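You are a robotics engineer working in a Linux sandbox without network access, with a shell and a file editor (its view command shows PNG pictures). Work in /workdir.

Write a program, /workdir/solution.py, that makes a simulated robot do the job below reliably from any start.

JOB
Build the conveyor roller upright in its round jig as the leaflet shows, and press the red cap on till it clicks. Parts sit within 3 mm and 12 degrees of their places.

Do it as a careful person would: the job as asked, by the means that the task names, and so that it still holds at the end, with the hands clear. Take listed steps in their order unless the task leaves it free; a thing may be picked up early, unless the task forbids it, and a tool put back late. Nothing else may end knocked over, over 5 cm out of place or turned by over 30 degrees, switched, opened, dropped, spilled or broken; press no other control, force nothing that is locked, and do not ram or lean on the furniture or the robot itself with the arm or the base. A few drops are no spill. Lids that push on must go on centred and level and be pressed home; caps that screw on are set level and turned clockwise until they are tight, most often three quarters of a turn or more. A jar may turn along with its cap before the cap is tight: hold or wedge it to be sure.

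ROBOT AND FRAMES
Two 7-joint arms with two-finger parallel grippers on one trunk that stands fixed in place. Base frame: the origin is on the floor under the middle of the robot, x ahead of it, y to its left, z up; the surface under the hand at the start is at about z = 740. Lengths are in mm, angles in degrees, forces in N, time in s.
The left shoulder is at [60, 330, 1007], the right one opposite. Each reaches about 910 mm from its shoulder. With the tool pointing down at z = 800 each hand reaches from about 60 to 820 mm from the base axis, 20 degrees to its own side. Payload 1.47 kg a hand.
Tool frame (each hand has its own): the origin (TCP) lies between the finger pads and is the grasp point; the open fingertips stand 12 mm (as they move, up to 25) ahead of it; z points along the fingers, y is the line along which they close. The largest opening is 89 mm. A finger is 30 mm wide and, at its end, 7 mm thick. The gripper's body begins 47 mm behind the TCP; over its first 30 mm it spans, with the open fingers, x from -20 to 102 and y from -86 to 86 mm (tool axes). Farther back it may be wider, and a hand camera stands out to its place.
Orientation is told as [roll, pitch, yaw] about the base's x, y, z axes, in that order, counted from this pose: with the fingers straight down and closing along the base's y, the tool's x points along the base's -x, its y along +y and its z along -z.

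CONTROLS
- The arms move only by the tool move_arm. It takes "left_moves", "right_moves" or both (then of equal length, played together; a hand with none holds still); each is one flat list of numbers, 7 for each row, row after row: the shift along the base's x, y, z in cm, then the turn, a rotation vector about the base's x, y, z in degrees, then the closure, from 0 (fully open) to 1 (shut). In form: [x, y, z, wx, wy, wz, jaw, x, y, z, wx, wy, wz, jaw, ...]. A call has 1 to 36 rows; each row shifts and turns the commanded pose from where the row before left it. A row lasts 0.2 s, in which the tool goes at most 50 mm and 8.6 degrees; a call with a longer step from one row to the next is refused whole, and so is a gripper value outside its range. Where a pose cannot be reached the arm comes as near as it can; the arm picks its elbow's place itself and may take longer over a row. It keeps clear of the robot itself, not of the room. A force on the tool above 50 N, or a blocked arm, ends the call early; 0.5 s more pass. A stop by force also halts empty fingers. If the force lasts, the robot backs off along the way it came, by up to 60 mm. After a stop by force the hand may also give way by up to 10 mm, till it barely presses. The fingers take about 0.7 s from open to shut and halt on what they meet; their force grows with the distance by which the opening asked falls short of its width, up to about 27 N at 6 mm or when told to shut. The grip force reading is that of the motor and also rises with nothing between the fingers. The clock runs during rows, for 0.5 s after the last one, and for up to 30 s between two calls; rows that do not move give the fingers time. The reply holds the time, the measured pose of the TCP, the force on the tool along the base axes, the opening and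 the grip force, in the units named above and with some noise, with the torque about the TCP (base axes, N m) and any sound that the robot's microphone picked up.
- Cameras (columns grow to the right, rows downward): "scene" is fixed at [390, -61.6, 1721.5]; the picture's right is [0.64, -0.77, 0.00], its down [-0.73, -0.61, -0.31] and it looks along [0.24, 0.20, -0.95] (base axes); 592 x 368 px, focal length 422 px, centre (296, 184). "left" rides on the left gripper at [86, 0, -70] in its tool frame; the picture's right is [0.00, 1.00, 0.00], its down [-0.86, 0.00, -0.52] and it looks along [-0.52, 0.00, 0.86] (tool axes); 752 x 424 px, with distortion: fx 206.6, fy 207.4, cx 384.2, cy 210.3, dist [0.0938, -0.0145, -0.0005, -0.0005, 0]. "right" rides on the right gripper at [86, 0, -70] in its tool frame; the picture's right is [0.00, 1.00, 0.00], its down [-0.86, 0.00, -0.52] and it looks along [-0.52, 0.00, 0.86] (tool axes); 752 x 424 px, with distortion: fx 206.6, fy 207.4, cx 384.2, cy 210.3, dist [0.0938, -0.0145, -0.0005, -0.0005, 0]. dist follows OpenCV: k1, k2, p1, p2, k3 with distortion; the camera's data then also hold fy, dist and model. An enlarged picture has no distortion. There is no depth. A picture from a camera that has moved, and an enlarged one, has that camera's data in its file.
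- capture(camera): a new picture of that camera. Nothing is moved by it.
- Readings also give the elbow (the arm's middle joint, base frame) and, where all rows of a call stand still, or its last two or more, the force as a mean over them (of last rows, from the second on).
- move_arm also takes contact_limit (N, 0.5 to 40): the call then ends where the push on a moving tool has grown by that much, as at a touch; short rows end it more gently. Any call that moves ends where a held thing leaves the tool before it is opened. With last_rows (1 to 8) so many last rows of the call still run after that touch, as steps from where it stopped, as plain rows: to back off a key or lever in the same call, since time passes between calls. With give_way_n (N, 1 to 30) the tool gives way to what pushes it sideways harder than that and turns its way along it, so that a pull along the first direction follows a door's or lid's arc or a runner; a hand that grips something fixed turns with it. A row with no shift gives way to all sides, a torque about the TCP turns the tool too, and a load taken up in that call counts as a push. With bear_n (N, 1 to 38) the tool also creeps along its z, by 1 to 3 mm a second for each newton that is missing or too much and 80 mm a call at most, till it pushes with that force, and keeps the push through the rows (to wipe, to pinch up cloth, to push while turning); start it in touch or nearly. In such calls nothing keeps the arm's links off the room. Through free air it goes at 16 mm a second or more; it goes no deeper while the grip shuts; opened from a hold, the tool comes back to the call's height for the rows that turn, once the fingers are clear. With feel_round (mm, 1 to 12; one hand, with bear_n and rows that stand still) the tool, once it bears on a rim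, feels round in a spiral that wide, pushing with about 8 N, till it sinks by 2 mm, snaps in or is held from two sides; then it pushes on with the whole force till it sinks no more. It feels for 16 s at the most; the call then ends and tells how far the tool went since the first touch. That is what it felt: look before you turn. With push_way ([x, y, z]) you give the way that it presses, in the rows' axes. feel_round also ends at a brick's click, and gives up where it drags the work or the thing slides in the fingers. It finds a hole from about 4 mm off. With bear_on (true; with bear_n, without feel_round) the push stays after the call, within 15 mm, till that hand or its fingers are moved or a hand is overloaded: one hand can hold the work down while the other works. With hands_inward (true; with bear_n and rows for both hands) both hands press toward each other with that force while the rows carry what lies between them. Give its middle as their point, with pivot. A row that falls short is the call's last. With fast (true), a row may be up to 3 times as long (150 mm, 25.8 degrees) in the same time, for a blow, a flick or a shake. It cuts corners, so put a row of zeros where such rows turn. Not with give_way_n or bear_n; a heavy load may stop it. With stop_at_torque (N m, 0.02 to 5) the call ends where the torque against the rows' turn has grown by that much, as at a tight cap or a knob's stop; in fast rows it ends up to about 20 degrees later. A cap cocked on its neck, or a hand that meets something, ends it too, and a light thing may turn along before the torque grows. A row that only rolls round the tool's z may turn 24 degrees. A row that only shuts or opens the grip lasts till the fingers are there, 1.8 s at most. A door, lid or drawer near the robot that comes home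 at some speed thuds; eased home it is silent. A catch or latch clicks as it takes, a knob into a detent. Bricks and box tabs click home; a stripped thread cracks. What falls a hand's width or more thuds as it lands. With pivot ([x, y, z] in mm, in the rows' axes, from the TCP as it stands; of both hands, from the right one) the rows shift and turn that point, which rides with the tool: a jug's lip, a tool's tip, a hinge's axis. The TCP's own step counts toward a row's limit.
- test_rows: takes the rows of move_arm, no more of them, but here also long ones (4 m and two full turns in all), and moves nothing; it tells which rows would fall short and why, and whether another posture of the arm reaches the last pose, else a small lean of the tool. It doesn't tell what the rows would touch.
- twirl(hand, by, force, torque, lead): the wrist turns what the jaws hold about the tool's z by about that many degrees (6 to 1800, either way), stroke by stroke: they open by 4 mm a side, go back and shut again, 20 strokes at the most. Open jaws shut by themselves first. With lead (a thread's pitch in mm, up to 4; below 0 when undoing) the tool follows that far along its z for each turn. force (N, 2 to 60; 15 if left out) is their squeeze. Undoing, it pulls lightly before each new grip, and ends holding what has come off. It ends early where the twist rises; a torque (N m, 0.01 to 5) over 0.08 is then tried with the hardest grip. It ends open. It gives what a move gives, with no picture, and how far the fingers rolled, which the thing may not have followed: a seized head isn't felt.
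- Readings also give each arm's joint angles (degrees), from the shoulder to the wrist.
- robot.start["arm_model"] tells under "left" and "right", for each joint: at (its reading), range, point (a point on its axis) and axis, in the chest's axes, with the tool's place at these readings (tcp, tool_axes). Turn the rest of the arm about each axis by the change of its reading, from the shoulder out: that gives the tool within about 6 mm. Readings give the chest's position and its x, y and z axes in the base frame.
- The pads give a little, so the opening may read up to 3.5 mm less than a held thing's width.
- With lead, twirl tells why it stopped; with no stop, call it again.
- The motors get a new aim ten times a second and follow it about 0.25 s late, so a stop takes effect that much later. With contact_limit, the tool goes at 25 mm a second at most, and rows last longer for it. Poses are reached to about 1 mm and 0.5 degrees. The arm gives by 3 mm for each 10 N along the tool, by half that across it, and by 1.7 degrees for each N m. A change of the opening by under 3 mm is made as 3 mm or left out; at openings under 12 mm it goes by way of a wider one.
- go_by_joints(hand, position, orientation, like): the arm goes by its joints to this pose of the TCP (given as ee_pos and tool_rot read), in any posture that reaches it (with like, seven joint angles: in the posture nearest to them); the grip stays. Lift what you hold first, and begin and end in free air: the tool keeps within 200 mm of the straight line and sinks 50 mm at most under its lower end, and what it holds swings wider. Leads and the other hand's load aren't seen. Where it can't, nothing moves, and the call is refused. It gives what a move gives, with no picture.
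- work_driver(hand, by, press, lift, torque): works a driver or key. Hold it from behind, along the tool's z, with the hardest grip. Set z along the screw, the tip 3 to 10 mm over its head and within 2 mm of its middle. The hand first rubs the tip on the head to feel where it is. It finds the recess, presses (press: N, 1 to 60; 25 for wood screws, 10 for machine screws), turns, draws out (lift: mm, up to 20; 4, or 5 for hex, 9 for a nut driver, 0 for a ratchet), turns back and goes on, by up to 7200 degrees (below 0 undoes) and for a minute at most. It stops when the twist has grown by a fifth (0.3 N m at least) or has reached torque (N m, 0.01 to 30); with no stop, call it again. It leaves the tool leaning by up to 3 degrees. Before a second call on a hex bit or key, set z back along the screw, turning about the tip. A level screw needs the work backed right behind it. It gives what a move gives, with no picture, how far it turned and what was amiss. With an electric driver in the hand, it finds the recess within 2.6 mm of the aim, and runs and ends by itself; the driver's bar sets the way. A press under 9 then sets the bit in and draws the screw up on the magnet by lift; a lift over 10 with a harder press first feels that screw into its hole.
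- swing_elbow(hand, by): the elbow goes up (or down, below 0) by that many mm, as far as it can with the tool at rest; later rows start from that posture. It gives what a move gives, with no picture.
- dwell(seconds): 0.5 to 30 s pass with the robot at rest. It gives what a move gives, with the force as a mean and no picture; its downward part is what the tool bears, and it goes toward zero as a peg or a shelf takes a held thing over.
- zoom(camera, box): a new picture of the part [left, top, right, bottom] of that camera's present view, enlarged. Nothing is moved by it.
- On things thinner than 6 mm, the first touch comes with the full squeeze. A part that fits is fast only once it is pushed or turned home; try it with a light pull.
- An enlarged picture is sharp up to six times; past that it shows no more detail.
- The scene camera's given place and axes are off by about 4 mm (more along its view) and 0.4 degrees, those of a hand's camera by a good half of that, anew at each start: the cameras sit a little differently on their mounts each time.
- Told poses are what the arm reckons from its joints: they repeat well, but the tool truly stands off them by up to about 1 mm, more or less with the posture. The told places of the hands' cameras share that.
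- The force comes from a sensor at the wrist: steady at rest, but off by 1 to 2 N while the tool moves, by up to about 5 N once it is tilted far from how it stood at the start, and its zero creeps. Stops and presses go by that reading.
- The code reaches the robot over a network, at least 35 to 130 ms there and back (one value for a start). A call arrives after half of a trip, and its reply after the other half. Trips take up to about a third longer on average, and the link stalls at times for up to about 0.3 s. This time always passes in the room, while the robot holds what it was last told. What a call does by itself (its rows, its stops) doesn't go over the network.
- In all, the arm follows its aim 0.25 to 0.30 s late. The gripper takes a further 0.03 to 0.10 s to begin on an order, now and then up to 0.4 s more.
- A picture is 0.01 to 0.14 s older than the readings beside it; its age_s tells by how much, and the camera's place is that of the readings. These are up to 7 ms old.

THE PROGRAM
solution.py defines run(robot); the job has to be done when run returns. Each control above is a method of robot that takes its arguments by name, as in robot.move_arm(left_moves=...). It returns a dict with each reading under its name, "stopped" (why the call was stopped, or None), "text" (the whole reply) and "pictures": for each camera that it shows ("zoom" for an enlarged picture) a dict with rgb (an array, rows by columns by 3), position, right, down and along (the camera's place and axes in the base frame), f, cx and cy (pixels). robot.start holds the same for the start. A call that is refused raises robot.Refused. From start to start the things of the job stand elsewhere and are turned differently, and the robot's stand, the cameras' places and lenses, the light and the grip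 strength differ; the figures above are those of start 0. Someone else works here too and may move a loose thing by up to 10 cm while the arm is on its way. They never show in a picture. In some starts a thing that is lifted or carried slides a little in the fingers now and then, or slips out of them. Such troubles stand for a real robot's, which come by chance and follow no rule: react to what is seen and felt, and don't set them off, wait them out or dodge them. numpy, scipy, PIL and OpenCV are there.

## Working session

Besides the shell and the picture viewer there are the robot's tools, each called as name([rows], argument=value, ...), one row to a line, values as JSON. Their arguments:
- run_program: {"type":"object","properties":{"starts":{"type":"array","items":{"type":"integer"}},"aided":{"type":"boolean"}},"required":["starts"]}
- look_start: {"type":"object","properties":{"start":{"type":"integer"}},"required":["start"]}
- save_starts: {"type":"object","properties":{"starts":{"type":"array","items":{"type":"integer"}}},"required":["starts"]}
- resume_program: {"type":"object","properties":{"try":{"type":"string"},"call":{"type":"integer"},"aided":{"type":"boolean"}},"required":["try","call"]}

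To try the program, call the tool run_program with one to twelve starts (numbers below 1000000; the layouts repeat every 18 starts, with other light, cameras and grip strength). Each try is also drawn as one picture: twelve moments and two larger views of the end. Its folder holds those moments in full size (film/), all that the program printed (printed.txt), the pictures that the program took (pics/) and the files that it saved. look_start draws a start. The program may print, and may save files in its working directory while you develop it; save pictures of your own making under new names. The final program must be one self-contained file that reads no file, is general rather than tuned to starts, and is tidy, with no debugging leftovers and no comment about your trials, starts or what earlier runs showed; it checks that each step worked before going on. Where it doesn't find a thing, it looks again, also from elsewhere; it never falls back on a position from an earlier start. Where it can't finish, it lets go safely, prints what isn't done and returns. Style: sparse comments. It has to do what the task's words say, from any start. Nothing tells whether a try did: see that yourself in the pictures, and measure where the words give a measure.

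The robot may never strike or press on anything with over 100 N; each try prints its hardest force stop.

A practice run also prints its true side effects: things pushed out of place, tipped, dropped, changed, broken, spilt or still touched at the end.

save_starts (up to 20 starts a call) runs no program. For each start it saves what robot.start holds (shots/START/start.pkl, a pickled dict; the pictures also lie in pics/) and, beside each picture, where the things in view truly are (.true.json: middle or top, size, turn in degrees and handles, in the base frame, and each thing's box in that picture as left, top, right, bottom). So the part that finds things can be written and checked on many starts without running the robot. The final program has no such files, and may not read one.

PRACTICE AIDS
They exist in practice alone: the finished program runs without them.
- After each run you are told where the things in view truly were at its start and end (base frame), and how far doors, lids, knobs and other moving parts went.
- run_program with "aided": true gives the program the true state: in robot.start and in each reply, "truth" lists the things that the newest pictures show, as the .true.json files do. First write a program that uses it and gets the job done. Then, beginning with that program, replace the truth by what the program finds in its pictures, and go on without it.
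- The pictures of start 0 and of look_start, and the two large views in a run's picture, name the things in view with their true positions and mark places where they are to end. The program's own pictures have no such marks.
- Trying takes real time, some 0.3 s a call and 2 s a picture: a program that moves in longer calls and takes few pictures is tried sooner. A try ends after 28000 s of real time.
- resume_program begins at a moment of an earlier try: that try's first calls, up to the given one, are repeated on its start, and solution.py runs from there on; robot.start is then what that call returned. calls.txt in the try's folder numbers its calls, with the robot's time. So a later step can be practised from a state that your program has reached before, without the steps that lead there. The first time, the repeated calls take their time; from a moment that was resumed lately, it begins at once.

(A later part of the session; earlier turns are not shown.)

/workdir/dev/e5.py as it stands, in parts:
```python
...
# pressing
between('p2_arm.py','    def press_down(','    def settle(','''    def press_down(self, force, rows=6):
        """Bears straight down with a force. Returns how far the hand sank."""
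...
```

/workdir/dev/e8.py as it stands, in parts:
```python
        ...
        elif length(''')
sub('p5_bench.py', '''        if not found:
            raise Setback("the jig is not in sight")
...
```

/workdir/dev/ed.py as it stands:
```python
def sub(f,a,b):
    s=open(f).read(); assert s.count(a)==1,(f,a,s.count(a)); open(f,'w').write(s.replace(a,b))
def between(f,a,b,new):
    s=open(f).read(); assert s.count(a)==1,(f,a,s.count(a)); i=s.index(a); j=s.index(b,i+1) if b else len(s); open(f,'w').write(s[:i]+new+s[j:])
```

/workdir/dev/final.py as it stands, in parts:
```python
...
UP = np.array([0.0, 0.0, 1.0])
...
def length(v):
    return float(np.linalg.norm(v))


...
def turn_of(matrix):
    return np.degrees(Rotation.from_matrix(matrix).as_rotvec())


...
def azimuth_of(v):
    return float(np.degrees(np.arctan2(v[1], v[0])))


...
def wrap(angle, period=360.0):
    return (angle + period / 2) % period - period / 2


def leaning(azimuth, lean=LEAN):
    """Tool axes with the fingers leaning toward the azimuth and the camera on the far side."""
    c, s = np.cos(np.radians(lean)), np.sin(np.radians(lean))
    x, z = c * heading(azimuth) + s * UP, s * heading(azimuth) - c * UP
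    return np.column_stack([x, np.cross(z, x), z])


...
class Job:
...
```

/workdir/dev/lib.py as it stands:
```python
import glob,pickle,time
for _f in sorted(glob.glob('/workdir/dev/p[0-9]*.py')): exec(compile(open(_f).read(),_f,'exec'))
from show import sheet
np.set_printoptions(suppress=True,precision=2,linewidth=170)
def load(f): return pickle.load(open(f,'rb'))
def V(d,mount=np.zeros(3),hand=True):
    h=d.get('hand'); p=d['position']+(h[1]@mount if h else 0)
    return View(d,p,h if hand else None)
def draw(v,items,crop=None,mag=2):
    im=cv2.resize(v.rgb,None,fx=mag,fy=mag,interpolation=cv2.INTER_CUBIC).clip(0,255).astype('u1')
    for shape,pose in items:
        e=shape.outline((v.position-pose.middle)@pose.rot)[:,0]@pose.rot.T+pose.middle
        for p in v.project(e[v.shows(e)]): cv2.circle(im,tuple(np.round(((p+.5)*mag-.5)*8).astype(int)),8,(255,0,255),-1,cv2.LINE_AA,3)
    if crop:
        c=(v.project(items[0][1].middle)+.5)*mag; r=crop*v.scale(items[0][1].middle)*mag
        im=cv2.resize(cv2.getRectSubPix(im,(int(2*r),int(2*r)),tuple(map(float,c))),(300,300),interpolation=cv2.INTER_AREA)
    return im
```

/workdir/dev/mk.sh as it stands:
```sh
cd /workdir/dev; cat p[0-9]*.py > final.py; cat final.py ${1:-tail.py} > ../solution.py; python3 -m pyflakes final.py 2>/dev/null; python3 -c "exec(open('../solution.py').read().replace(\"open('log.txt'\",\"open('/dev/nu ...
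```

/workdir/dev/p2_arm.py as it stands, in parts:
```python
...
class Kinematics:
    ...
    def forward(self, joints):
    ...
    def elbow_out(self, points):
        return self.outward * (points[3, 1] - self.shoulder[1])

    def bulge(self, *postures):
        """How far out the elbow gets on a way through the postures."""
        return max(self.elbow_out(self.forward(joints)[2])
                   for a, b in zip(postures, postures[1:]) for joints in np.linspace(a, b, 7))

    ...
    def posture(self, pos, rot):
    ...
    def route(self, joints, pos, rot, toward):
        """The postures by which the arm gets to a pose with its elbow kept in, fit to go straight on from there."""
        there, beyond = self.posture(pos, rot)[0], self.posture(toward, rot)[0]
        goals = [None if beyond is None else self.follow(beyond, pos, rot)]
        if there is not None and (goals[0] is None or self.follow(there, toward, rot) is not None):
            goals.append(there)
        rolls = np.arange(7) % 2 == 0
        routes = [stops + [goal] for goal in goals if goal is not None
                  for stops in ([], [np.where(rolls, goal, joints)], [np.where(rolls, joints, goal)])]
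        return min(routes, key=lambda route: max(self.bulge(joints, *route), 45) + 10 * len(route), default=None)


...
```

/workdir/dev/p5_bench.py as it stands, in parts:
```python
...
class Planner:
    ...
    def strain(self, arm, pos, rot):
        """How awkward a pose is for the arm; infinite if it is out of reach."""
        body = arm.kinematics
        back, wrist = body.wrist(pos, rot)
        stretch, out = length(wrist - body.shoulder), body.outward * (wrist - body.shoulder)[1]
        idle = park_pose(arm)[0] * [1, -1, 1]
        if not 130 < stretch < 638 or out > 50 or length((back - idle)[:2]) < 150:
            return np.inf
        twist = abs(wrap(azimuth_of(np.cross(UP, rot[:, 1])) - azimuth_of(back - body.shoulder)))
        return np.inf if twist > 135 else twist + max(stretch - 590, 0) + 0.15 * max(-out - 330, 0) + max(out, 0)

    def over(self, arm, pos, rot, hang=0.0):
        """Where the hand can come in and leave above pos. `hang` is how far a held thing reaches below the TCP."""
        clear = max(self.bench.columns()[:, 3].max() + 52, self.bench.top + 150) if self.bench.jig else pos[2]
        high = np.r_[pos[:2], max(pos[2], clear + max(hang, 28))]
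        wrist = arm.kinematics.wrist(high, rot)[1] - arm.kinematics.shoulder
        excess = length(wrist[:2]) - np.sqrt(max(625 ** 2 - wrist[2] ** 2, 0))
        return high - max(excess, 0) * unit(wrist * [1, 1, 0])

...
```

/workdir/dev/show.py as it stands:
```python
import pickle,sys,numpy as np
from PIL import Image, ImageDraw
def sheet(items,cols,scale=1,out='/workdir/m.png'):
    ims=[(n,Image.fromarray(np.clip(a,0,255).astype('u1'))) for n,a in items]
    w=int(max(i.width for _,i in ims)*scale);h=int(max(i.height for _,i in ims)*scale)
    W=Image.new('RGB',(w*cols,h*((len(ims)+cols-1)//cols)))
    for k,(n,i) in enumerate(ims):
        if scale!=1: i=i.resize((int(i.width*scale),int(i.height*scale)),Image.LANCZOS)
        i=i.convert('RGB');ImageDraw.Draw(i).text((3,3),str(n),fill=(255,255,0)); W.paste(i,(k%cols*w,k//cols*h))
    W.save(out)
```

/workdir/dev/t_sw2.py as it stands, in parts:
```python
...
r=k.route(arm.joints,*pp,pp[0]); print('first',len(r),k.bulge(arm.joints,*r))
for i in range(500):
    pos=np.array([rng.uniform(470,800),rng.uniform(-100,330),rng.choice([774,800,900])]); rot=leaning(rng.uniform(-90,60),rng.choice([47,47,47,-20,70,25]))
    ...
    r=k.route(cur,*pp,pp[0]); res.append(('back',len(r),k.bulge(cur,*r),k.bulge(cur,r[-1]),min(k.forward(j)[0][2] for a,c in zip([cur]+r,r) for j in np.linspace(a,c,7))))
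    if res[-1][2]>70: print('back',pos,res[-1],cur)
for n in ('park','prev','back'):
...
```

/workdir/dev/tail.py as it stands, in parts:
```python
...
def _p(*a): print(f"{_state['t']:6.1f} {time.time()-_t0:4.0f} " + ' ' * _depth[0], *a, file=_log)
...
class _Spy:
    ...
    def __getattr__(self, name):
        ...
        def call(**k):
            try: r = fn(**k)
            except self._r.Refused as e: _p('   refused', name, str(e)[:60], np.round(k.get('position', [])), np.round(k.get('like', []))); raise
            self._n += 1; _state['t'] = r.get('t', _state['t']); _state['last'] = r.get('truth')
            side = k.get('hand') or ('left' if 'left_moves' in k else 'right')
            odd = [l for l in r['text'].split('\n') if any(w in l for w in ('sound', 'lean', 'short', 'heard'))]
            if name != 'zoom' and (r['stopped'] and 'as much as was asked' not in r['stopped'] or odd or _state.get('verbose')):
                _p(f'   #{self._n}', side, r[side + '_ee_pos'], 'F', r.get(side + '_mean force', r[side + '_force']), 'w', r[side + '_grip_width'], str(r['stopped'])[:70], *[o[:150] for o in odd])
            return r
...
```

```bash
cd /workdir/dev && grep -h leant ../runs/030_start24/log.txt ../runs/022_start5/log.txt | cut -c1-250; cat >> t_sw2.py <<'E'
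E
python3 - <<'E'
s=open('/workdir/dev/t_sw2.py').read()
s=s.replace("    if res[-1][2]>70: print('back',pos,res[-1],cur)","""    if len(r)>1:
        rolls=np.arange(7)%2==0; g=r[-1]
        print('cur',cur.round(),'ov',ov.round(), 'direct %.0f'%k.bulge(cur,g), *[(k.forward(st)[0].round().tolist(), round(k.bulge(cur,st,g))) for st in (np.where(rolls,g,cur),np.where(rolls,cur,g))])""").replace('range(500)','range(260)')
open('/workdir/dev/t_sw3.py','w').write(s)
E
python3 t_sw3.py
```

```text
 741.2  929        #451 left [561.4, -60.6, 1012.1] F [0.6, 0.0, -0.1] w 88.9 None the left upper arm leant on something, up to 5 N
 418.2  489        #241 left [614.4, 274.4, 1011.7] F [-0.7, -0.2, -1.3] w 89.0 None the left upper arm leant on something, up to 41 N
first 2 109.91742795475449
cur [ 84.  26. -48. 108.  25.   9.  -2.] ov [ 601.  -97. 1012.] direct 77 ([740.0, 242.0, 918.0], -6) ([188.0, 56.0, 1102.0], 271)
cur [ 66.  21. -44. 112.  22.   7.  -4.] ov [ 682.   64. 1012.] direct 65 ([730.0, 244.0, 947.0], -7) ([258.0, 104.0, 1101.0], 260)
cur [137.  33. -92. 129.  58.  13. -22.] ov [ 477.  -65. 1012.] direct 115 ([534.0, 250.0, 685.0], -6) ([47.0, -23.0, 1055.0], 270)
cur [ 99.  20. -77. 125.  39.   6. -15.] ov [ 633.  125. 1012.] direct 100 ([648.0, 250.0, 846.0], -7) ([201.0, 37.0, 1069.0], 276)
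cur [ 83.  20. -56. 117.  27.   6.  -7.] ov [ 640.   31. 1012.] direct 83 ([703.0, 246.0, 914.0], -7) ([215.0, 65.0, 1093.0], 274)
cur [111.  33. -95. 131.  61.  13. -25.] ov [ 607.  195. 1012.] direct 102 ([513.0, 252.0, 673.0], -6) ([217.0, 7.0, 1045.0], 274)
cur [ 87.  36. -57. 100.  14.  17.  23.] ov [ 636.  -84. 1012.] direct 74 ([744.0, 239.0, 844.0], -6) ([210.0, 64.0, 1058.0], 273)
cur [ 73.  11. -65. 126.  20.   3.  -6.] ov [ 671.  260. 1012.] direct 84 ([668.0, 251.0, 943.0], -7) ([282.0, 114.0, 1054.0], 274)
cur [ 79.  22. -56. 115.  19.   7.   3.] ov [ 661.   60. 1012.] direct 79 ([707.0, 245.0, 906.0], -7) ([236.0, 80.0, 1073.0], 274)
cur [109.  17. -98. 133.  48.   5. -28.] ov [ 623.  262. 1012.] direct 116 ([601.0, 255.0, 822.0], -7) ([205.0, 20.0, 1014.0], 276)
cur [ 67.  35. -48.  95.  11.  17.  22.] ov [ 724.   23. 1012.] direct 59 ([776.0, 239.0, 890.0], -6) ([276.0, 119.0, 1070.0], 262)
park 201 staged 0.0 bulge [14.51 38.46 48.2  50.99] direct [14.51 38.46 48.2  50.99] minz [1011.98 1011.98 1011.99]
prev 201 staged 0.0 bulge [-16.33   3.29  16.79  21.12] direct [-16.33   3.29  16.79  21.12] minz [871.08 908.28 952.92]
back 201 staged 0.05472636815920398 bulge [13.54 40.66 50.62 51.29] direct [ 16.3   46.   102.23 116.08] minz [ 673.11  821.51 1011.99]
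```

```bash
cd /workdir/dev && python3 - <<'E'
from ed import *
sub('p2_arm.py','''        return min(routes, key=lambda route: max(self.bulge(joints, *route), 45) + 10 * len(route), default=None)
''','''        return min(routes, default=None, key=lambda route: (
            max(self.bulge(joints, *route), 45) + 10 * len(route) + max(abs(route[-1][2]) - 30, 0)))
''')
E
python3 t_sw2.py; grep -B8 leant ../runs/030_start24/log.txt | cut -c1-200
```

```text
first 2 109.91742795475449
park 388 staged 0.0 bulge [14.53 36.58 48.3  53.15] direct [14.53 36.58 48.3  53.15] minz [1011.97 1011.98 1011.99]
prev 388 staged 0.0 bulge [-16.07   3.02  18.52  21.12] direct [-16.07   3.02  18.52  21.12] minz [881.6  919.86 970.64]
back 388 staged 0.010309278350515464 bulge [14.63 37.77 50.46 54.13] direct [15.41 38.66 54.3  68.63] minz [ 881.2  1011.98 1011.99]
 725.5  914  add yellow bush True
 725.5  914    come_over right [508.1, -48.0, 1010.8] R
 729.7  918    measure_jig ->  Pose([663.5, 53.4, 766.4] tilt 0.0@0 spin 0.0 m 0.48) v84
 729.7  918    come_over right [478.1, 29.2, 1010.8] R
 734.1  922    measure_jig ->  Pose([663.5, 53.4, 766.4] tilt 0.0@0 spin 0.0 m 0.48) v85
 734.1  922   approach yellow bush Pose([565.1, -67.7, 752.4] tilt 12.4@-116 spin 59.5 m 0.79)
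 734.1  923    plan -> Reach(left [561.0, -61.0, 775.0] az 300 lean 47 cost 119) 
 734.1  923    come_over left [561.3, -61.1, 775.1] R
 741.2  929        #451 left [561.4, -60.6, 1012.1] F [0.6, 0.0, -0.1] w 88.9 None the left upper arm leant on something, up to 5 N
```

```bash
cd /workdir/dev && python3 - <<'E'
from ed import *
for f in ('tail.py','taildrop.py'):
    sub(f,"""            odd = [l for l in""","""            if name != 'zoom' and self._n > 3 and abs(r[side + '_elbow'][1]) > 385: _p('   ELBOW', name, side, r[side + '_elbow'], r[side + '_joint angles'])
            odd = [l for l in""")
E
sh mk.sh tail.py; sed -n '/def route/,/^class Arm/p;/def travel/,/def swing_by/p' p2_arm.py
```

```text
    def route(self, joints, pos, rot, toward):
        """The postures by which the arm gets to a pose with its elbow kept in, fit to go straight on from there."""
        there, beyond = self.posture(pos, rot)[0], self.posture(toward, rot)[0]
        goals = [None if beyond is None else self.follow(beyond, pos, rot)]
        if there is not None and (goals[0] is None or self.follow(there, toward, rot) is not None):
            goals.append(there)
        rolls = np.arange(7) % 2 == 0
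        routes = [stops + [goal] for goal in goals if goal is not None
                  for stops in ([], [np.where(rolls, goal, joints)], [np.where(rolls, joints, goal)])]
        return min(routes, default=None, key=lambda route: (
            max(self.bulge(joints, *route), 45) + 10 * len(route) + max(abs(route[-1][2]) - 30, 0)))


class Arm:
    def travel(self, pos, rot, toward=None):
        """A move by the joints through free air, into a posture that suits going straight on to `toward`."""
        route = self.kinematics.route(self.joints, pos, rot, pos if toward is None else toward)
        if route is None:
            raise Setback(f"the {self.side} arm does not reach {np.round(pos)}")
        self.parked = False
        *stops, joints = route
        for between in stops:
            self.swing_by(between, pos)
        for stages in (1, 4, 12):
            for between in np.linspace(self.joints, joints, stages + 1)[1:-1]:
                self.swing_by(between, pos)
            if self.try_swing(pos, rot, joints):
                return
        self.go(pos, rot)
        if length(self.pos - pos) > 10:
            self.aim, self.aim_rot = self.pos, self.rot
            raise Setback(f"the {self.side} arm finds no way to {np.round(pos)}")

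    def swing_by(self, joints, goal):
```

run_program(starts=[59,60,58,73,74,77], aided=true)

```text
start 59: the program ran to its end; ended at 624 s after 387 calls; force stops 0; side effects: none; picture: runs/032_start59/film.png
truly, at the start (base frame, mm): round roller jig middle [650.0, 49.0, 766.0], turned 96.0 degrees; six-sided roller shaft middle [550.0, -11.0, 767.0], turned -95.0 degrees; black conveyor wheel middle [487.0, 180.0, 753.0], turned 52.0 degrees; long white spacer middle [512.0, -106.0, 764.0], turned -169.0 degrees; black conveyor wheel middle [614.0, 185.0, 753.0], turned -13.0 degrees; short blue spacer middle [714.0, -145.0, 757.0], turned 63.0 degrees; black conveyor wheel middle [621.0, 276.0, 753.0], turned 139.0 degrees; orange drive gear middle [607.0, -299.0, 754.0], turned 164.0 degrees; yellow bearing bush middle [746.0, -43.0, 753.0], turned -58.0 degrees; red retaining cap middle [549.0, -216.0, 753.0], turned 50.0 degrees; roller kit board middle [625.0, -10.0, 754.0], turned -90.0 degrees; blue resist-coated plate middle [172.0, 610.0, 1052.0], turned -90.0 degrees; blue resist-coated plate middle [142.0, 610.0, 1052.0], turned -90.0 degrees; blue resist-coated plate middle [112.0, 610.0, 1052.0], turned -90.0 degrees
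truly, at the end (base frame, mm): round roller jig middle [650.0, 49.0, 766.0], turned 96.0 degrees; six-sided roller shaft middle [650.0, 49.0, 847.0], turned -30.0 degrees; black conveyor wheel middle [651.0, 49.0, 848.0], turned 33.0 degrees; long white spacer middle [651.0, 49.0, 823.0], turned -159.0 degrees; black conveyor wheel middle [650.0, 49.0, 798.0], turned -30.0 degrees; short blue spacer middle [651.0, 49.0, 866.0], turned 72.0 degrees; black conveyor wheel middle [651.0, 49.0, 884.0], turned 89.0 degrees; orange drive gear middle [650.0, 49.0, 899.0], turned -147.0 degrees; yellow bearing bush middle [650.0, 49.0, 914.0], turned -48.0 degrees; red retaining cap middle [650.0, 49.0, 929.0], turned 73.0 degrees; blue resist-coated plate middle [142.0, 610.0, 1052.0], turned -90.0 degrees; blue resist-coated plate middle [112.0, 610.0, 1052.0], turned -90.0 degrees; plate cassette middle [90.0, 610.0, 979.0], turned -90.0 degrees
Setback: the right hand was stopped: stopped in row 6 (right hand): the held thing left the tool; the commanded pose is now the measured one.

start 60: the program ran to its end; ended at 626 s after 368 calls; force stops 0; side effects: none; picture: runs/032_start60/film.png
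truly, at the start (base frame, mm): round roller jig middle [664.0, 53.0, 766.0], turned -66.0 degrees; six-sided roller shaft middle [550.0, -11.0, 767.0], turned -100.0 degrees; black conveyor wheel middle [673.0, 177.0, 753.0], turned -7.0 degrees; long white spacer middle [718.0, -93.0, 764.0], turned 88.0 degrees; black conveyor wheel middle [550.0, 259.0, 753.0], turned 7.0 degrees; short blue spacer middle [639.0, -179.0, 757.0], turned 113.0 degrees; black conveyor wheel middle [493.0, -44.0, 753.0], turned -140.0 degrees; orange drive gear middle [478.0, -228.0, 754.0], turned 116.0 degrees; yellow bearing bush middle [495.0, -168.0, 753.0], turned 83.0 degrees; red retaining cap middle [577.0, -223.0, 753.0], turned 162.0 degrees; roller kit board middle [625.0, -10.0, 754.0], turned -90.0 degrees
truly, at the end (base frame, mm): round roller jig middle [664.0, 53.0, 766.0], turned -66.0 degrees; six-sided roller shaft middle [664.0, 53.0, 847.0], turned -20.0 degrees; black conveyor wheel middle [664.0, 53.0, 798.0], turned -23.0 degrees; long white spacer middle [664.0, 52.0, 823.0], turned 99.0 degrees; black conveyor wheel middle [664.0, 53.0, 884.0], turned -20.0 degrees; short blue spacer middle [664.0, 53.0, 866.0], turned 129.0 degrees; black conveyor wheel middle [664.0, 53.0, 848.0], turned -144.0 degrees; orange drive gear middle [664.0, 53.0, 899.0], turned 157.0 degrees; yellow bearing bush middle [664.0, 53.0, 914.0], turned 93.0 degrees; red retaining cap middle [664.0, 53.0, 929.0], turned -179.0 degrees

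start 58: the program ran to its end; ended at 830 s after 494 calls; force stops 0; side effects: none; picture: runs/032_start58/film.png
truly, at the start (base frame, mm): round roller jig middle [649.0, -244.0, 766.0], turned -118.0 degrees; six-sided roller shaft middle [650.0, 39.0, 767.0], turned -35.0 degrees; black conveyor wheel middle [579.0, 78.0, 753.0], turned -10.0 degrees; long white spacer middle [795.0, -255.0, 764.0], turned 76.0 degrees; black conveyor wheel middle [740.0, 222.0, 753.0], turned -56.0 degrees; short blue spacer middle [598.0, -20.0, 757.0], turned -30.0 degrees; black conveyor wheel middle [567.0, 198.0, 751.0], turned 160.0 degrees; orange drive gear middle [599.0, -120.0, 754.0], turned 80.0 degrees; yellow bearing bush middle [842.0, -195.0, 753.0], turned -17.0 degrees; red retaining cap middle [718.0, 71.0, 753.0], turned 30.0 degrees
truly, at the end (base frame, mm): round roller jig middle [649.0, -244.0, 766.0], turned -118.0 degrees; six-sided roller shaft middle [649.0, -244.0, 847.0], turned -37.0 degrees; black conveyor wheel middle [649.0, -244.0, 798.0], turned -32.0 degrees; long white spacer middle [649.0, -244.0, 823.0], turned 127.0 degrees; black conveyor wheel middle [649.0, -245.0, 884.0], turned -96.0 degrees; short blue spacer middle [649.0, -244.0, 866.0], turned -38.0 degrees; black conveyor wheel middle [649.0, -244.0, 848.0], turned 142.0 degrees; orange drive gear middle [649.0, -244.0, 899.0], turned 83.0 degrees; yellow bearing bush middle [649.0, -244.0, 914.0], turned -3.0 degrees; red retaining cap middle [649.0, -244.0, 929.0], turned 10.0 degrees; plate cassette middle [190.0, 660.0, 979.0], turned -90.0 degrees
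Setback: the right hand was stopped: stopped in row 4 (right hand): the held thing left the tool; the commanded pose is now the measured one.
Setback: the white spacer is not where it was seen.
Setback: the right hand was stopped: stopped in row 4 (right hand): the held thing left the tool; the commanded pose is now the measured one.

start 73: the program ran to its end; ended at 711 s after 423 calls; force stops 0; side effects: none; picture: runs/032_start73/film.png
truly, at the start (base frame, mm): round roller jig middle [639.0, -45.0, 766.0], turned 152.0 degrees; six-sided roller shaft middle [550.0, -11.0, 767.0], turned -91.0 degrees; black conveyor wheel middle [550.0, 131.0, 753.0], turned -56.0 degrees; long white spacer middle [669.0, 67.0, 764.0], turned -69.0 degrees; black conveyor wheel middle [754.0, -117.0, 753.0], turned 164.0 degrees; short blue spacer middle [462.0, -164.0, 751.0], turned 98.0 degrees; black conveyor wheel middle [583.0, 238.0, 753.0], turned 104.0 degrees; orange drive gear middle [573.0, -178.0, 754.0], turned 97.0 degrees; yellow bearing bush middle [469.0, -238.0, 751.0], turned -107.0 degrees; red retaining cap middle [477.0, 49.0, 753.0], turned 65.0 degrees; roller kit board middle [625.0, -10.0, 754.0], turned -90.0 degrees
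truly, at the end (base frame, mm): round roller jig middle [639.0, -45.0, 766.0], turned 152.0 degrees; six-sided roller shaft middle [639.0, -45.0, 847.0], turned -30.0 degrees; black conveyor wheel middle [640.0, -45.0, 848.0], turned -92.0 degrees; long white spacer middle [640.0, -45.0, 823.0], turned -79.0 degrees; black conveyor wheel middle [639.0, -45.0, 798.0], turned -151.0 degrees; short blue spacer middle [639.0, -45.0, 866.0], turned 108.0 degrees; black conveyor wheel middle [639.0, -45.0, 884.0], turned 90.0 degrees; orange drive gear middle [639.0, -45.0, 899.0], turned 89.0 degrees; yellow bearing bush middle [639.0, -45.0, 914.0], turned -87.0 degrees; red retaining cap middle [639.0, -45.0, 929.0], turned 53.0 degrees
Setback: the right hand was stopped: stopped in row 4 (right hand): the held thing left the tool; the commanded pose is now the measured one.

start 74: the program ran to its end; ended at 671 s after 400 calls; force stops 0; side effects: none; picture: runs/032_start74/film.png
truly, at the start (base frame, mm): round roller jig middle [679.0, 67.0, 766.0], turned 150.0 degrees; six-sided roller shaft middle [550.0, -11.0, 767.0], turned -107.0 degrees; black conveyor wheel middle [634.0, 265.0, 753.0], turned 154.0 degrees; long white spacer middle [706.0, -176.0, 764.0], turned -70.0 degrees; black conveyor wheel middle [548.0, 245.0, 753.0], turned 122.0 degrees; short blue spacer middle [736.0, -221.0, 757.0], turned -56.0 degrees; black conveyor wheel middle [494.0, 65.0, 753.0], turned 15.0 degrees; orange drive gear middle [464.0, -11.0, 751.0], turned -11.0 degrees; yellow bearing bush middle [670.0, -112.0, 753.0], turned -38.0 degrees; red retaining cap middle [718.0, -128.0, 753.0], turned -153.0 degrees; roller kit board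 middle [625.0, -10.0, 754.0], turned -90.0 degrees
truly, at the end (base frame, mm): round roller jig middle [679.0, 67.0, 766.0], turned 150.0 degrees; six-sided roller shaft middle [679.0, 67.0, 847.0], turned -26.0 degrees; black conveyor wheel middle [680.0, 67.0, 848.0], turned 155.0 degrees; long white spacer middle [679.0, 67.0, 823.0], turned -45.0 degrees; black conveyor wheel middle [679.0, 66.0, 884.0], turned 97.0 degrees; short blue spacer middle [680.0, 66.0, 866.0], turned -38.0 degrees; black conveyor wheel middle [679.0, 67.0, 798.0], turned 38.0 degrees; orange drive gear middle [680.0, 67.0, 899.0], turned 37.0 degrees; yellow bearing bush middle [680.0, 67.0, 914.0], turned -29.0 degrees; red retaining cap middle [679.0, 67.0, 929.0], turned -142.0 degrees

start 77: the program ran to its end; ended at 643 s after 388 calls; force stops 0; side effects: none; picture: runs/032_start77/film.png
truly, at the start (base frame, mm): round roller jig middle [650.0, 49.0, 766.0], turned 96.0 degrees; six-sided roller shaft middle [550.0, -10.0, 767.0], turned -95.0 degrees; black conveyor wheel middle [487.0, 180.0, 753.0], turned 52.0 degrees; long white spacer middle [512.0, -106.0, 764.0], turned -169.0 degrees; black conveyor wheel middle [614.0, 185.0, 753.0], turned -13.0 degrees; short blue spacer middle [714.0, -145.0, 757.0], turned 63.0 degrees; black conveyor wheel middle [621.0, 276.0, 753.0], turned 139.0 degrees; orange drive gear middle [607.0, -299.0, 754.0], turned 164.0 degrees; yellow bearing bush middle [746.0, -43.0, 753.0], turned -58.0 degrees; red retaining cap middle [549.0, -216.0, 753.0], turned 50.0 degrees; roller kit board middle [625.0, -10.0, 754.0], turned -90.0 degrees
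truly, at the end (base frame, mm): round roller jig middle [650.0, 49.0, 766.0], turned 96.0 degrees; six-sided roller shaft middle [650.0, 49.0, 847.0], turned -29.0 degrees; black conveyor wheel middle [650.0, 49.0, 848.0], turned 29.0 degrees; long white spacer middle [650.0, 50.0, 823.0], turned -158.0 degrees; black conveyor wheel middle [650.0, 49.0, 798.0], turned -29.0 degrees; short blue spacer middle [650.0, 49.0, 866.0], turned 74.0 degrees; black conveyor wheel middle [650.0, 49.0, 884.0], turned 90.0 degrees; orange drive gear middle [650.0, 49.0, 899.0], turned -150.0 degrees; yellow bearing bush middle [651.0, 49.0, 914.0], turned -47.0 degrees; red retaining cap middle [650.0, 49.0, 929.0], turned 73.0 degrees; plate cassette middle [90.0, 610.0, 979.0], turned -90.0 degrees
```

```bash
cd /workdir/runs && grep -H -E 'ELBOW|leant|BUG|refused' 032_*/log.txt | cut -c1-230; grep -H -E 'heard' 032_*/log.txt 031_*/log.txt| grep -v -E 'snap|click' | cut -c1-200; grep -B4 -A3 'left the tool' 032_start5[89]/log.txt | grep -v $'\t' | cut -c1-210
```

```text
032_start58/log.txt:   9.1    6     ELBOW move_arm right [59.8, -482.0, 1262.9] [76.4, -37.5, -42.2, 119.0, -24.0, 90.4, -139.4]
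032_start58/log.txt:   9.9    6     ELBOW move_arm right [59.9, -481.0, 1263.2] [76.4, -37.4, -42.2, 119.0, -24.0, 90.4, -139.4]
032_start58/log.txt: 570.1  661        ELBOW move_arm right [200.0, -386.9, 1262.8] [-33.7, 21.8, 34.9, 118.9, -110.5, 1.6, 94.6]
032_start58/log.txt: 572.6  667        ELBOW move_arm right [203.0, -391.1, 1260.9] [-34.7, 22.8, 36.4, 118.6, -113.9, 2.6, 97.4]
032_start58/log.txt: 573.8  670       ELBOW move_arm right [203.0, -391.1, 1260.9] [-34.8, 22.8, 36.5, 118.6, -114.1, 2.6, 97.6]
032_start58/log.txt: 575.0  671       ELBOW move_arm right [174.0, -388.8, 1275.9] [-44.5, 17.3, 45.4, 125.0, -126.8, 2.0, 111.1]
032_start58/log.txt: 578.0  673        ELBOW move_arm right [89.0, -421.1, 1288.9] [-103.7, 19.6, 109.2, 134.2, -56.4, 12.8, 40.5]
032_start58/log.txt: 730.0  869       ELBOW move_arm right [126.1, -408.9, 1285.9] [-80.6, 16.2, 82.0, 130.8, -82.3, 4.7, 64.6]
032_start58/log.txt: 732.1  872       ELBOW move_arm right [151.9, -427.0, 1272.9] [-68.5, 22.0, 72.9, 125.3, -85.6, 9.5, 65.6]
032_start58/log.txt: 733.3  874       ELBOW move_arm right [151.9, -427.0, 1272.9] [-68.6, 22.0, 72.9, 125.3, -85.6, 9.5, 65.6]
032_start58/log.txt: 734.5  876       ELBOW move_arm right [152.8, -428.0, 1272.0] [-68.3, 22.2, 72.7, 125.1, -85.6, 9.7, 65.5]
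032_start58/log.txt: 735.7  877       ELBOW move_arm right [152.9, -427.2, 1273.0] [-68.3, 22.0, 72.6, 125.2, -86.0, 9.5, 66.0]
032_start58/log.txt: 736.9  878       ELBOW move_arm right [152.9, -427.2, 1273.0] [-68.1, 22.1, 72.7, 125.1, -85.4, 9.7, 65.5]
032_start58/log.txt: 742.9  893        ELBOW move_arm right [170.0, -437.2, 1262.1] [-62.6, 25.7, 67.1, 123.8, -99.3, 10.8, 77.1]
032_start58/log.txt: 744.1  896       ELBOW move_arm right [170.0, -437.2, 1262.1] [-62.6, 25.7, 67.1, 123.8, -99.3, 10.8, 77.1]
032_start58/log.txt: 745.4  897       ELBOW move_arm right [134.9, -406.0, 1285.1] [-73.6, 15.9, 73.9, 130.3, -105.5, 3.3, 87.6]
032_start58/log.txt: 746.7  898        ELBOW move_arm right [99.9, -412.0, 1289.9] [-98.4, 16.7, 100.4, 134.9, -73.4, 6.1, 56.3]
032_start58/log.txt: 747.5  898        ELBOW move_arm right [89.0, -442.0, 1281.0] [-101.2, 23.7, 106.7, 134.1, -70.4, 14.1, 51.1]
032_start73/log.txt:   9.7    6     ELBOW move_arm right [84.1, -438.1, 1283.0] [82.3, -27.7, -46.5, 112.2, -19.8, 87.8, -139.8]
032_start73/log.txt:  10.5    6     ELBOW move_arm right [84.1, -438.1, 1283.0] [82.3, -27.7, -46.6, 112.2, -19.8, 87.8, -139.9]
032_start73/log.txt: 249.3  281        refused go_by_joints it found no way there; nothing moved [ 471. -127. 1012.] [ 10. -27.  24. 154.  46.   5. -35.]
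032_start58/log.txt: 235.0  289       #141 right [789.6, -256.9, 970.3] F [-1.0, 0.5, 0.6] w 0.0 stopped in row 4 (right hand): the held thing left the tool; the comma heard: thud
032_start73/log.txt: 167.9  191       #99 right [749.6, -120.3, 967.1] F [1.0, -1.0, 0.1] w 0.0 stopped in row 4 (right hand): the held thing left the tool; the comma heard: thud
031_start55/log.txt: 178.1  295       #100 right [748.4, -118.9, 961.1] F [0.8, -0.5, 0.4] w 0.0 stopped in row 4 (right hand): the held thing left the tool; the comma heard: thud
031_start61/log.txt: 486.0  657       #285 right [772.1, -262.6, 897.0] F [-0.6, -1.1, 1.5] w 5.2 stopped in row 2 (right hand): the held thing left the tool; the comma heard: thud
032_start58/log.txt- 232.7  285   pick -> Pose([795.9, -253.6, 765.3] tilt 0.0@-167 spin 60.0 m 0.85) 
032_start58/log.txt- 232.7  286    look_in_hand -> view24 held [-3.1, 0.0, 11.8] lean 47.0 roll 0.0 m 0.77 w 18.3
032_start58/log.txt- 232.7  287   way_on -> Reach(right [643.0, -247.0, 835.0] az 10 lean 47 cost 3) 
032_start58/log.txt- 232.7  287   thread Reach(right [643.0, -247.0, 835.0] az 10 lean 47 cost 3)
032_start58/log.txt: 235.0  289       #141 right [789.6, -256.9, 970.3] F [-1.0, 0.5, 0.6] w 0.0 stopped in row 4 (right hand): the held thing left the tool; the comma heard: thud
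032_start58/log.txt: 235.0  289   thread !! Setback('the right hand was stopped: stopped in row 4 (right hand): the held thing left the tool; the commanded pose is now the measured one') 
032_start58/log.txt- 235.0  289  free_hands
032_start58/log.txt- 238.4  292  survey
032_start58/log.txt- 238.4  292   come_over left [633.7, 147.5, 1069.2] R
--
032_start58/log.txt- 425.6  497   pick -> Pose([744.2, -24.7, 755.0] tilt 0.0@-18 spin 12.4 m 0.75) 
032_start58/log.txt- 425.6  498    look_in_hand -> view47 held [-11.1, -0.1, 18.7] lean 46.9 roll 0.0 m 0.71 w 48.9
032_start58/log.txt- 425.6  498   way_on -> Reach(right [644.0, -245.0, 871.0] az 10 lean 47 cost 3) 
032_start58/log.txt- 425.6  498   thread Reach(right [644.0, -245.0, 871.0] az 10 lean 47 cost 3)
032_start58/log.txt: 427.9  501       #252 right [737.4, -25.0, 934.2] F [-0.9, 0.5, 0.4] w 0.0 stopped in row 4 (right hand): the held thing left the tool; the comma
032_start58/log.txt: 427.9  501   thread !! Setback('the right hand was stopped: stopped in row 4 (right hand): the held thing left the tool; the commanded pose is now the measured one') 
032_start58/log.txt- 427.9  501  free_hands
032_start58/log.txt- 431.5  503  survey
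032_start58/log.txt- 431.5  503   come_over left [604.0, 247.5, 1029.3] R
--
032_start59/log.txt- 509.7  645    plan -> Reach(right [542.0, -218.0, 776.0] az 10 lean 47 cost 9) 
032_start59/log.txt- 509.7  645   approach -> [Pose([549.3, -216.7, 753.6] tilt 0.0@169 spin 60.0 m 0.92), Reach(right [542.0, -218.0, 776.0] az 10 lean 47 cost 9)] 
032_start59/log.txt- 509.7  645   pick red cap Pose([549.3, -216.7, 753.6] tilt 0.0@169 spin 60.0 m 0.92) Reach(right [542.0, -218.0, 776.0] az 10 lean 47 cost 9)
032_start59/log.txt- 515.1  649    refine -> Pose([549.5, -216.0, 753.6] tilt 0.0@164 spin 60.0 m 0.92) 
032_start59/log.txt: 528.6  666       #324 right [542.3, -217.1, 824.7] F [-0.5, -0.7, 0.1] w 0.0 stopped in row 6 (right hand): the held thing left the tool; the comma
032_start59/log.txt: 528.6  666   pick !! Setback('the right hand was stopped: stopped in row 6 (right hand): the held thing left the tool; the commanded pose is now the measured one') 
032_start59/log.txt- 528.6  666  free_hands
032_start59/log.txt- 532.9  669  survey
032_start59/log.txt- 532.9  669   come_over left [532.6, 99.9, 1067.9] R
```

```bash
cd /workdir/dev && cat > t_wander.py <<'E'
from lib import *
class R: start=load('/workdir/shots/0/start.pkl')
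job=Job(R); arm=job.arms[0]; k=arm.kinematics
def follow(joints,pos,rot):
    out=-999
    for _ in range(200):
        at, axes_at, points, axes = k.forward(joints); out=max(out,k.elbow_out(points))
        miss = np.r_[pos - at, 4 * turn_of(rot @ axes_at.T)]
        if length(miss) < 0.1: break
        rates = np.vstack([np.radians(np.cross(axes, at - points)).T, 4 * axes.T])
        step = np.linalg.lstsq(rates, miss * min(1.0, 12 / length(miss)), rcond=None)[0]
        joints = np.clip(joints + np.clip(step, -10, 10), k.limits[0] + 3, k.limits[1] - 3)
    return joints,out
offs=[-40,-30,-20,-12,-6,-3,0,3,6,12,20,30,40]
print(' '*22,*['%5d'%o for o in offs])
for x in (520,600,680,760):
  for y in (100,280):
    row=[];row2=[]
    for o in offs:
        pos=np.array([x,y,775.]); rot=leaning(azimuth_of(pos-k.shoulder)+o)
        j,_=k.posture(pos,rot)
        row.append(np.nan if j is None else follow(j,pos+237*UP,rot)[1])
        j,_=k.posture(pos+237*UP,rot)
        row2.append(np.nan if j is None else follow(j,pos,rot)[1])
    print('%4d %4d up  '%(x,y),' '*7,*['%5.0f'%r for r in row]); print('          down',' '*7,*['%5.0f'%r for r in row2])
E
python3 t_wander.py; sed -n '/ 55[0-9]\.[0-9] .* pick /,/ 578/p' ../runs/032_start58/log.txt | cut -c1-170 | head -20
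```

```text
                         -40   -30   -20   -12    -6    -3     0     3     6    12    20    30    40
 520  100 up             -13     1     1    -6    72    53     9   -17   -25   -32   -48   -69   -85
          down            -7    -7    -6    -6    -5    -3    -5    -7    -8    24    -8    -7    -8
 520  280 up               9    18    17    18    92    47     8    -2    -5     6    -4   -24   -40
          down            10    -0     1    11   120    36     9    16    89   -18    16    -1    -9
 600  100 up             -28    -6   149    95    37    -6   -20    -9   -66   -97  -135   -92   -38
          down           -18   -19   -21   -23   -23    45   -20   -18   -17   -18   -21   -28   -38
 600  280 up              -8     0    15    20    92    32    -1   -13   -22   -27   -42   -49   -50
          down            31    12    -6    -6    -6    -5    -6    57   103    35     9    -7    -9
 680  100 up             -31   -37   123    50     4   -20   -40   -60   -84  -128  -168   -49   -64
          down           -27   -31   -36    62    -7   -40   -40   -40   -40   -42   -46   -55   -67
 680  280 up              -4    -8     9   116    50    16    -7   -26   -39   -64   -93   -42   -22
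          down            -5    -6    -8    -4   123    54    -8    -8    -7    -7    -9   -15   -24
 760  100 up             -34   -45   -60    19   -17   -36   -55   -73   -93  -130  -149   -68   -88
          down           -24   -21    -6   -15   -44   -51   -55   -58   -59   -65   -70   -81   -94
 760  280 up              -8    -9    -8    33    62    20   -11   -32   -48   -79  -132   -18   -36
          down             1     9    37    84    38    11   -11   -14   -15   -18   -22   -29   -41
 550.0  632   pick -> Pose([598.5, -19.2, 759.2] tilt 0.0@-1 spin 60.0 m 0.75) 
 550.0  633    look_in_hand -> view61 held [-7.7, -0.1, 17.8] lean 46.9 roll -0.0 m 0.72 w 18.8
 550.0  633   way_on -> Reach(right [642.0, -246.0, 886.0] az 10 lean 47 cost 3) 
 550.0  633   thread Reach(right [642.0, -246.0, 886.0] az 10 lean 47 cost 3)
 553.6  639    look_in_hand -> view62 held [-7.4, -0.1, 15.5] lean 44.4 roll -0.0 m 0.73 w 18.3
 553.6  640    measure_tip -> True Pose([649.0, -244.3, 932.4] tilt 0.0@0 spin 23.3 m 0.54) v63
 570.1  661        ELBOW move_arm right [200.0, -386.9, 1262.8] [-33.7, 21.8, 34.9, 118.9, -110.5, 1.6, 94.6]
 572.6  667        ELBOW move_arm right [203.0, -391.1, 1260.9] [-34.7, 22.8, 36.4, 118.6, -113.9, 2.6, 97.4]
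 572.6  667    slide_down -> True foot 857.3 seat 857.2
 573.8  670       ELBOW move_arm right [203.0, -391.1, 1260.9] [-34.8, 22.8, 36.5, 118.6, -114.1, 2.6, 97.6]
 575.0  671       ELBOW move_arm right [174.0, -388.8, 1275.9] [-44.5, 17.3, 45.4, 125.0, -126.8, 2.0, 111.1]
 575.0  671    come_over right [464.5, -271.1, 1013.0] R
 578.0  673        ELBOW move_arm right [89.0, -421.1, 1288.9] [-103.7, 19.6, 109.2, 134.2, -56.4, 12.8, 40.5]
```

```bash
cd /workdir/dev && python3 - <<'E'
from ed import *
between('p5_bench.py','''        twist = abs(wrap(azimuth_of(np.cross(UP, rot[:, 1])) - azimuth_of(back''','''    def over(self''','''        twist = body.outward * wrap(azimuth_of(np.cross(UP, rot[:, 1])) - azimuth_of(back - body.shoulder))
        # With the hand in line with the forearm, straight moves swing the elbow aside.
        cost = np.interp(twist, [-135, -38, -25, 22, 36, 135], [115, 14, 32, 32, 0, 100], left=np.inf, right=np.inf)
        return cost + max(stretch - 590, 0) + 0.15 * max(-out - 330, 0) + max(out, 0)

''')
for f in ('tail.py','taildrop.py'):
    sub(f,"self._n > 3 and abs(r[side + '_elbow'][1]) > 385","self._n > 8 and abs(r[side + '_elbow'][1]) > 375")
E
sh mk.sh tail.py; grep -n 'strain(' p*.py | cut -c1-170
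```

```text
p5_bench.py:279:    def strain(self, arm, pos, rot):
p5_bench.py:331:        cost += self.strain(arm, pos, rot)
p5_bench.py:347:        if self.strain(arm, pos, rot) < np.inf:
p5_bench.py:395:            cost = max(self.strain(arm, pos + rise * UP, rot) for rise in (0, travel + 15))
p5_bench.py:425:                options.append(Reach(arm, pos, rot, FULL_OPENING, self.strain(arm, pos, rot) + back / 3))
p5_bench.py:431:        return sum(self.strain(arm, top - rot @ finger_corner(30), rot) < np.inf
p5_bench.py:474:            if self.strain(arm, pos, rot) > allowed + 25 or bench.off_board(rims).max() > -10:
p6_job.py:131:            options.append((self.planner.strain(arm, eye - rot @ CAMERA_PLACE, rot) + 40 * arm.parked, eye, rot, arm))
p6_job.py:490:                    options.append(Reach(arm, pos, rot, 0, planner.strain(arm, pos, rot) + 2 * lean + 30 * arm.parked))
```

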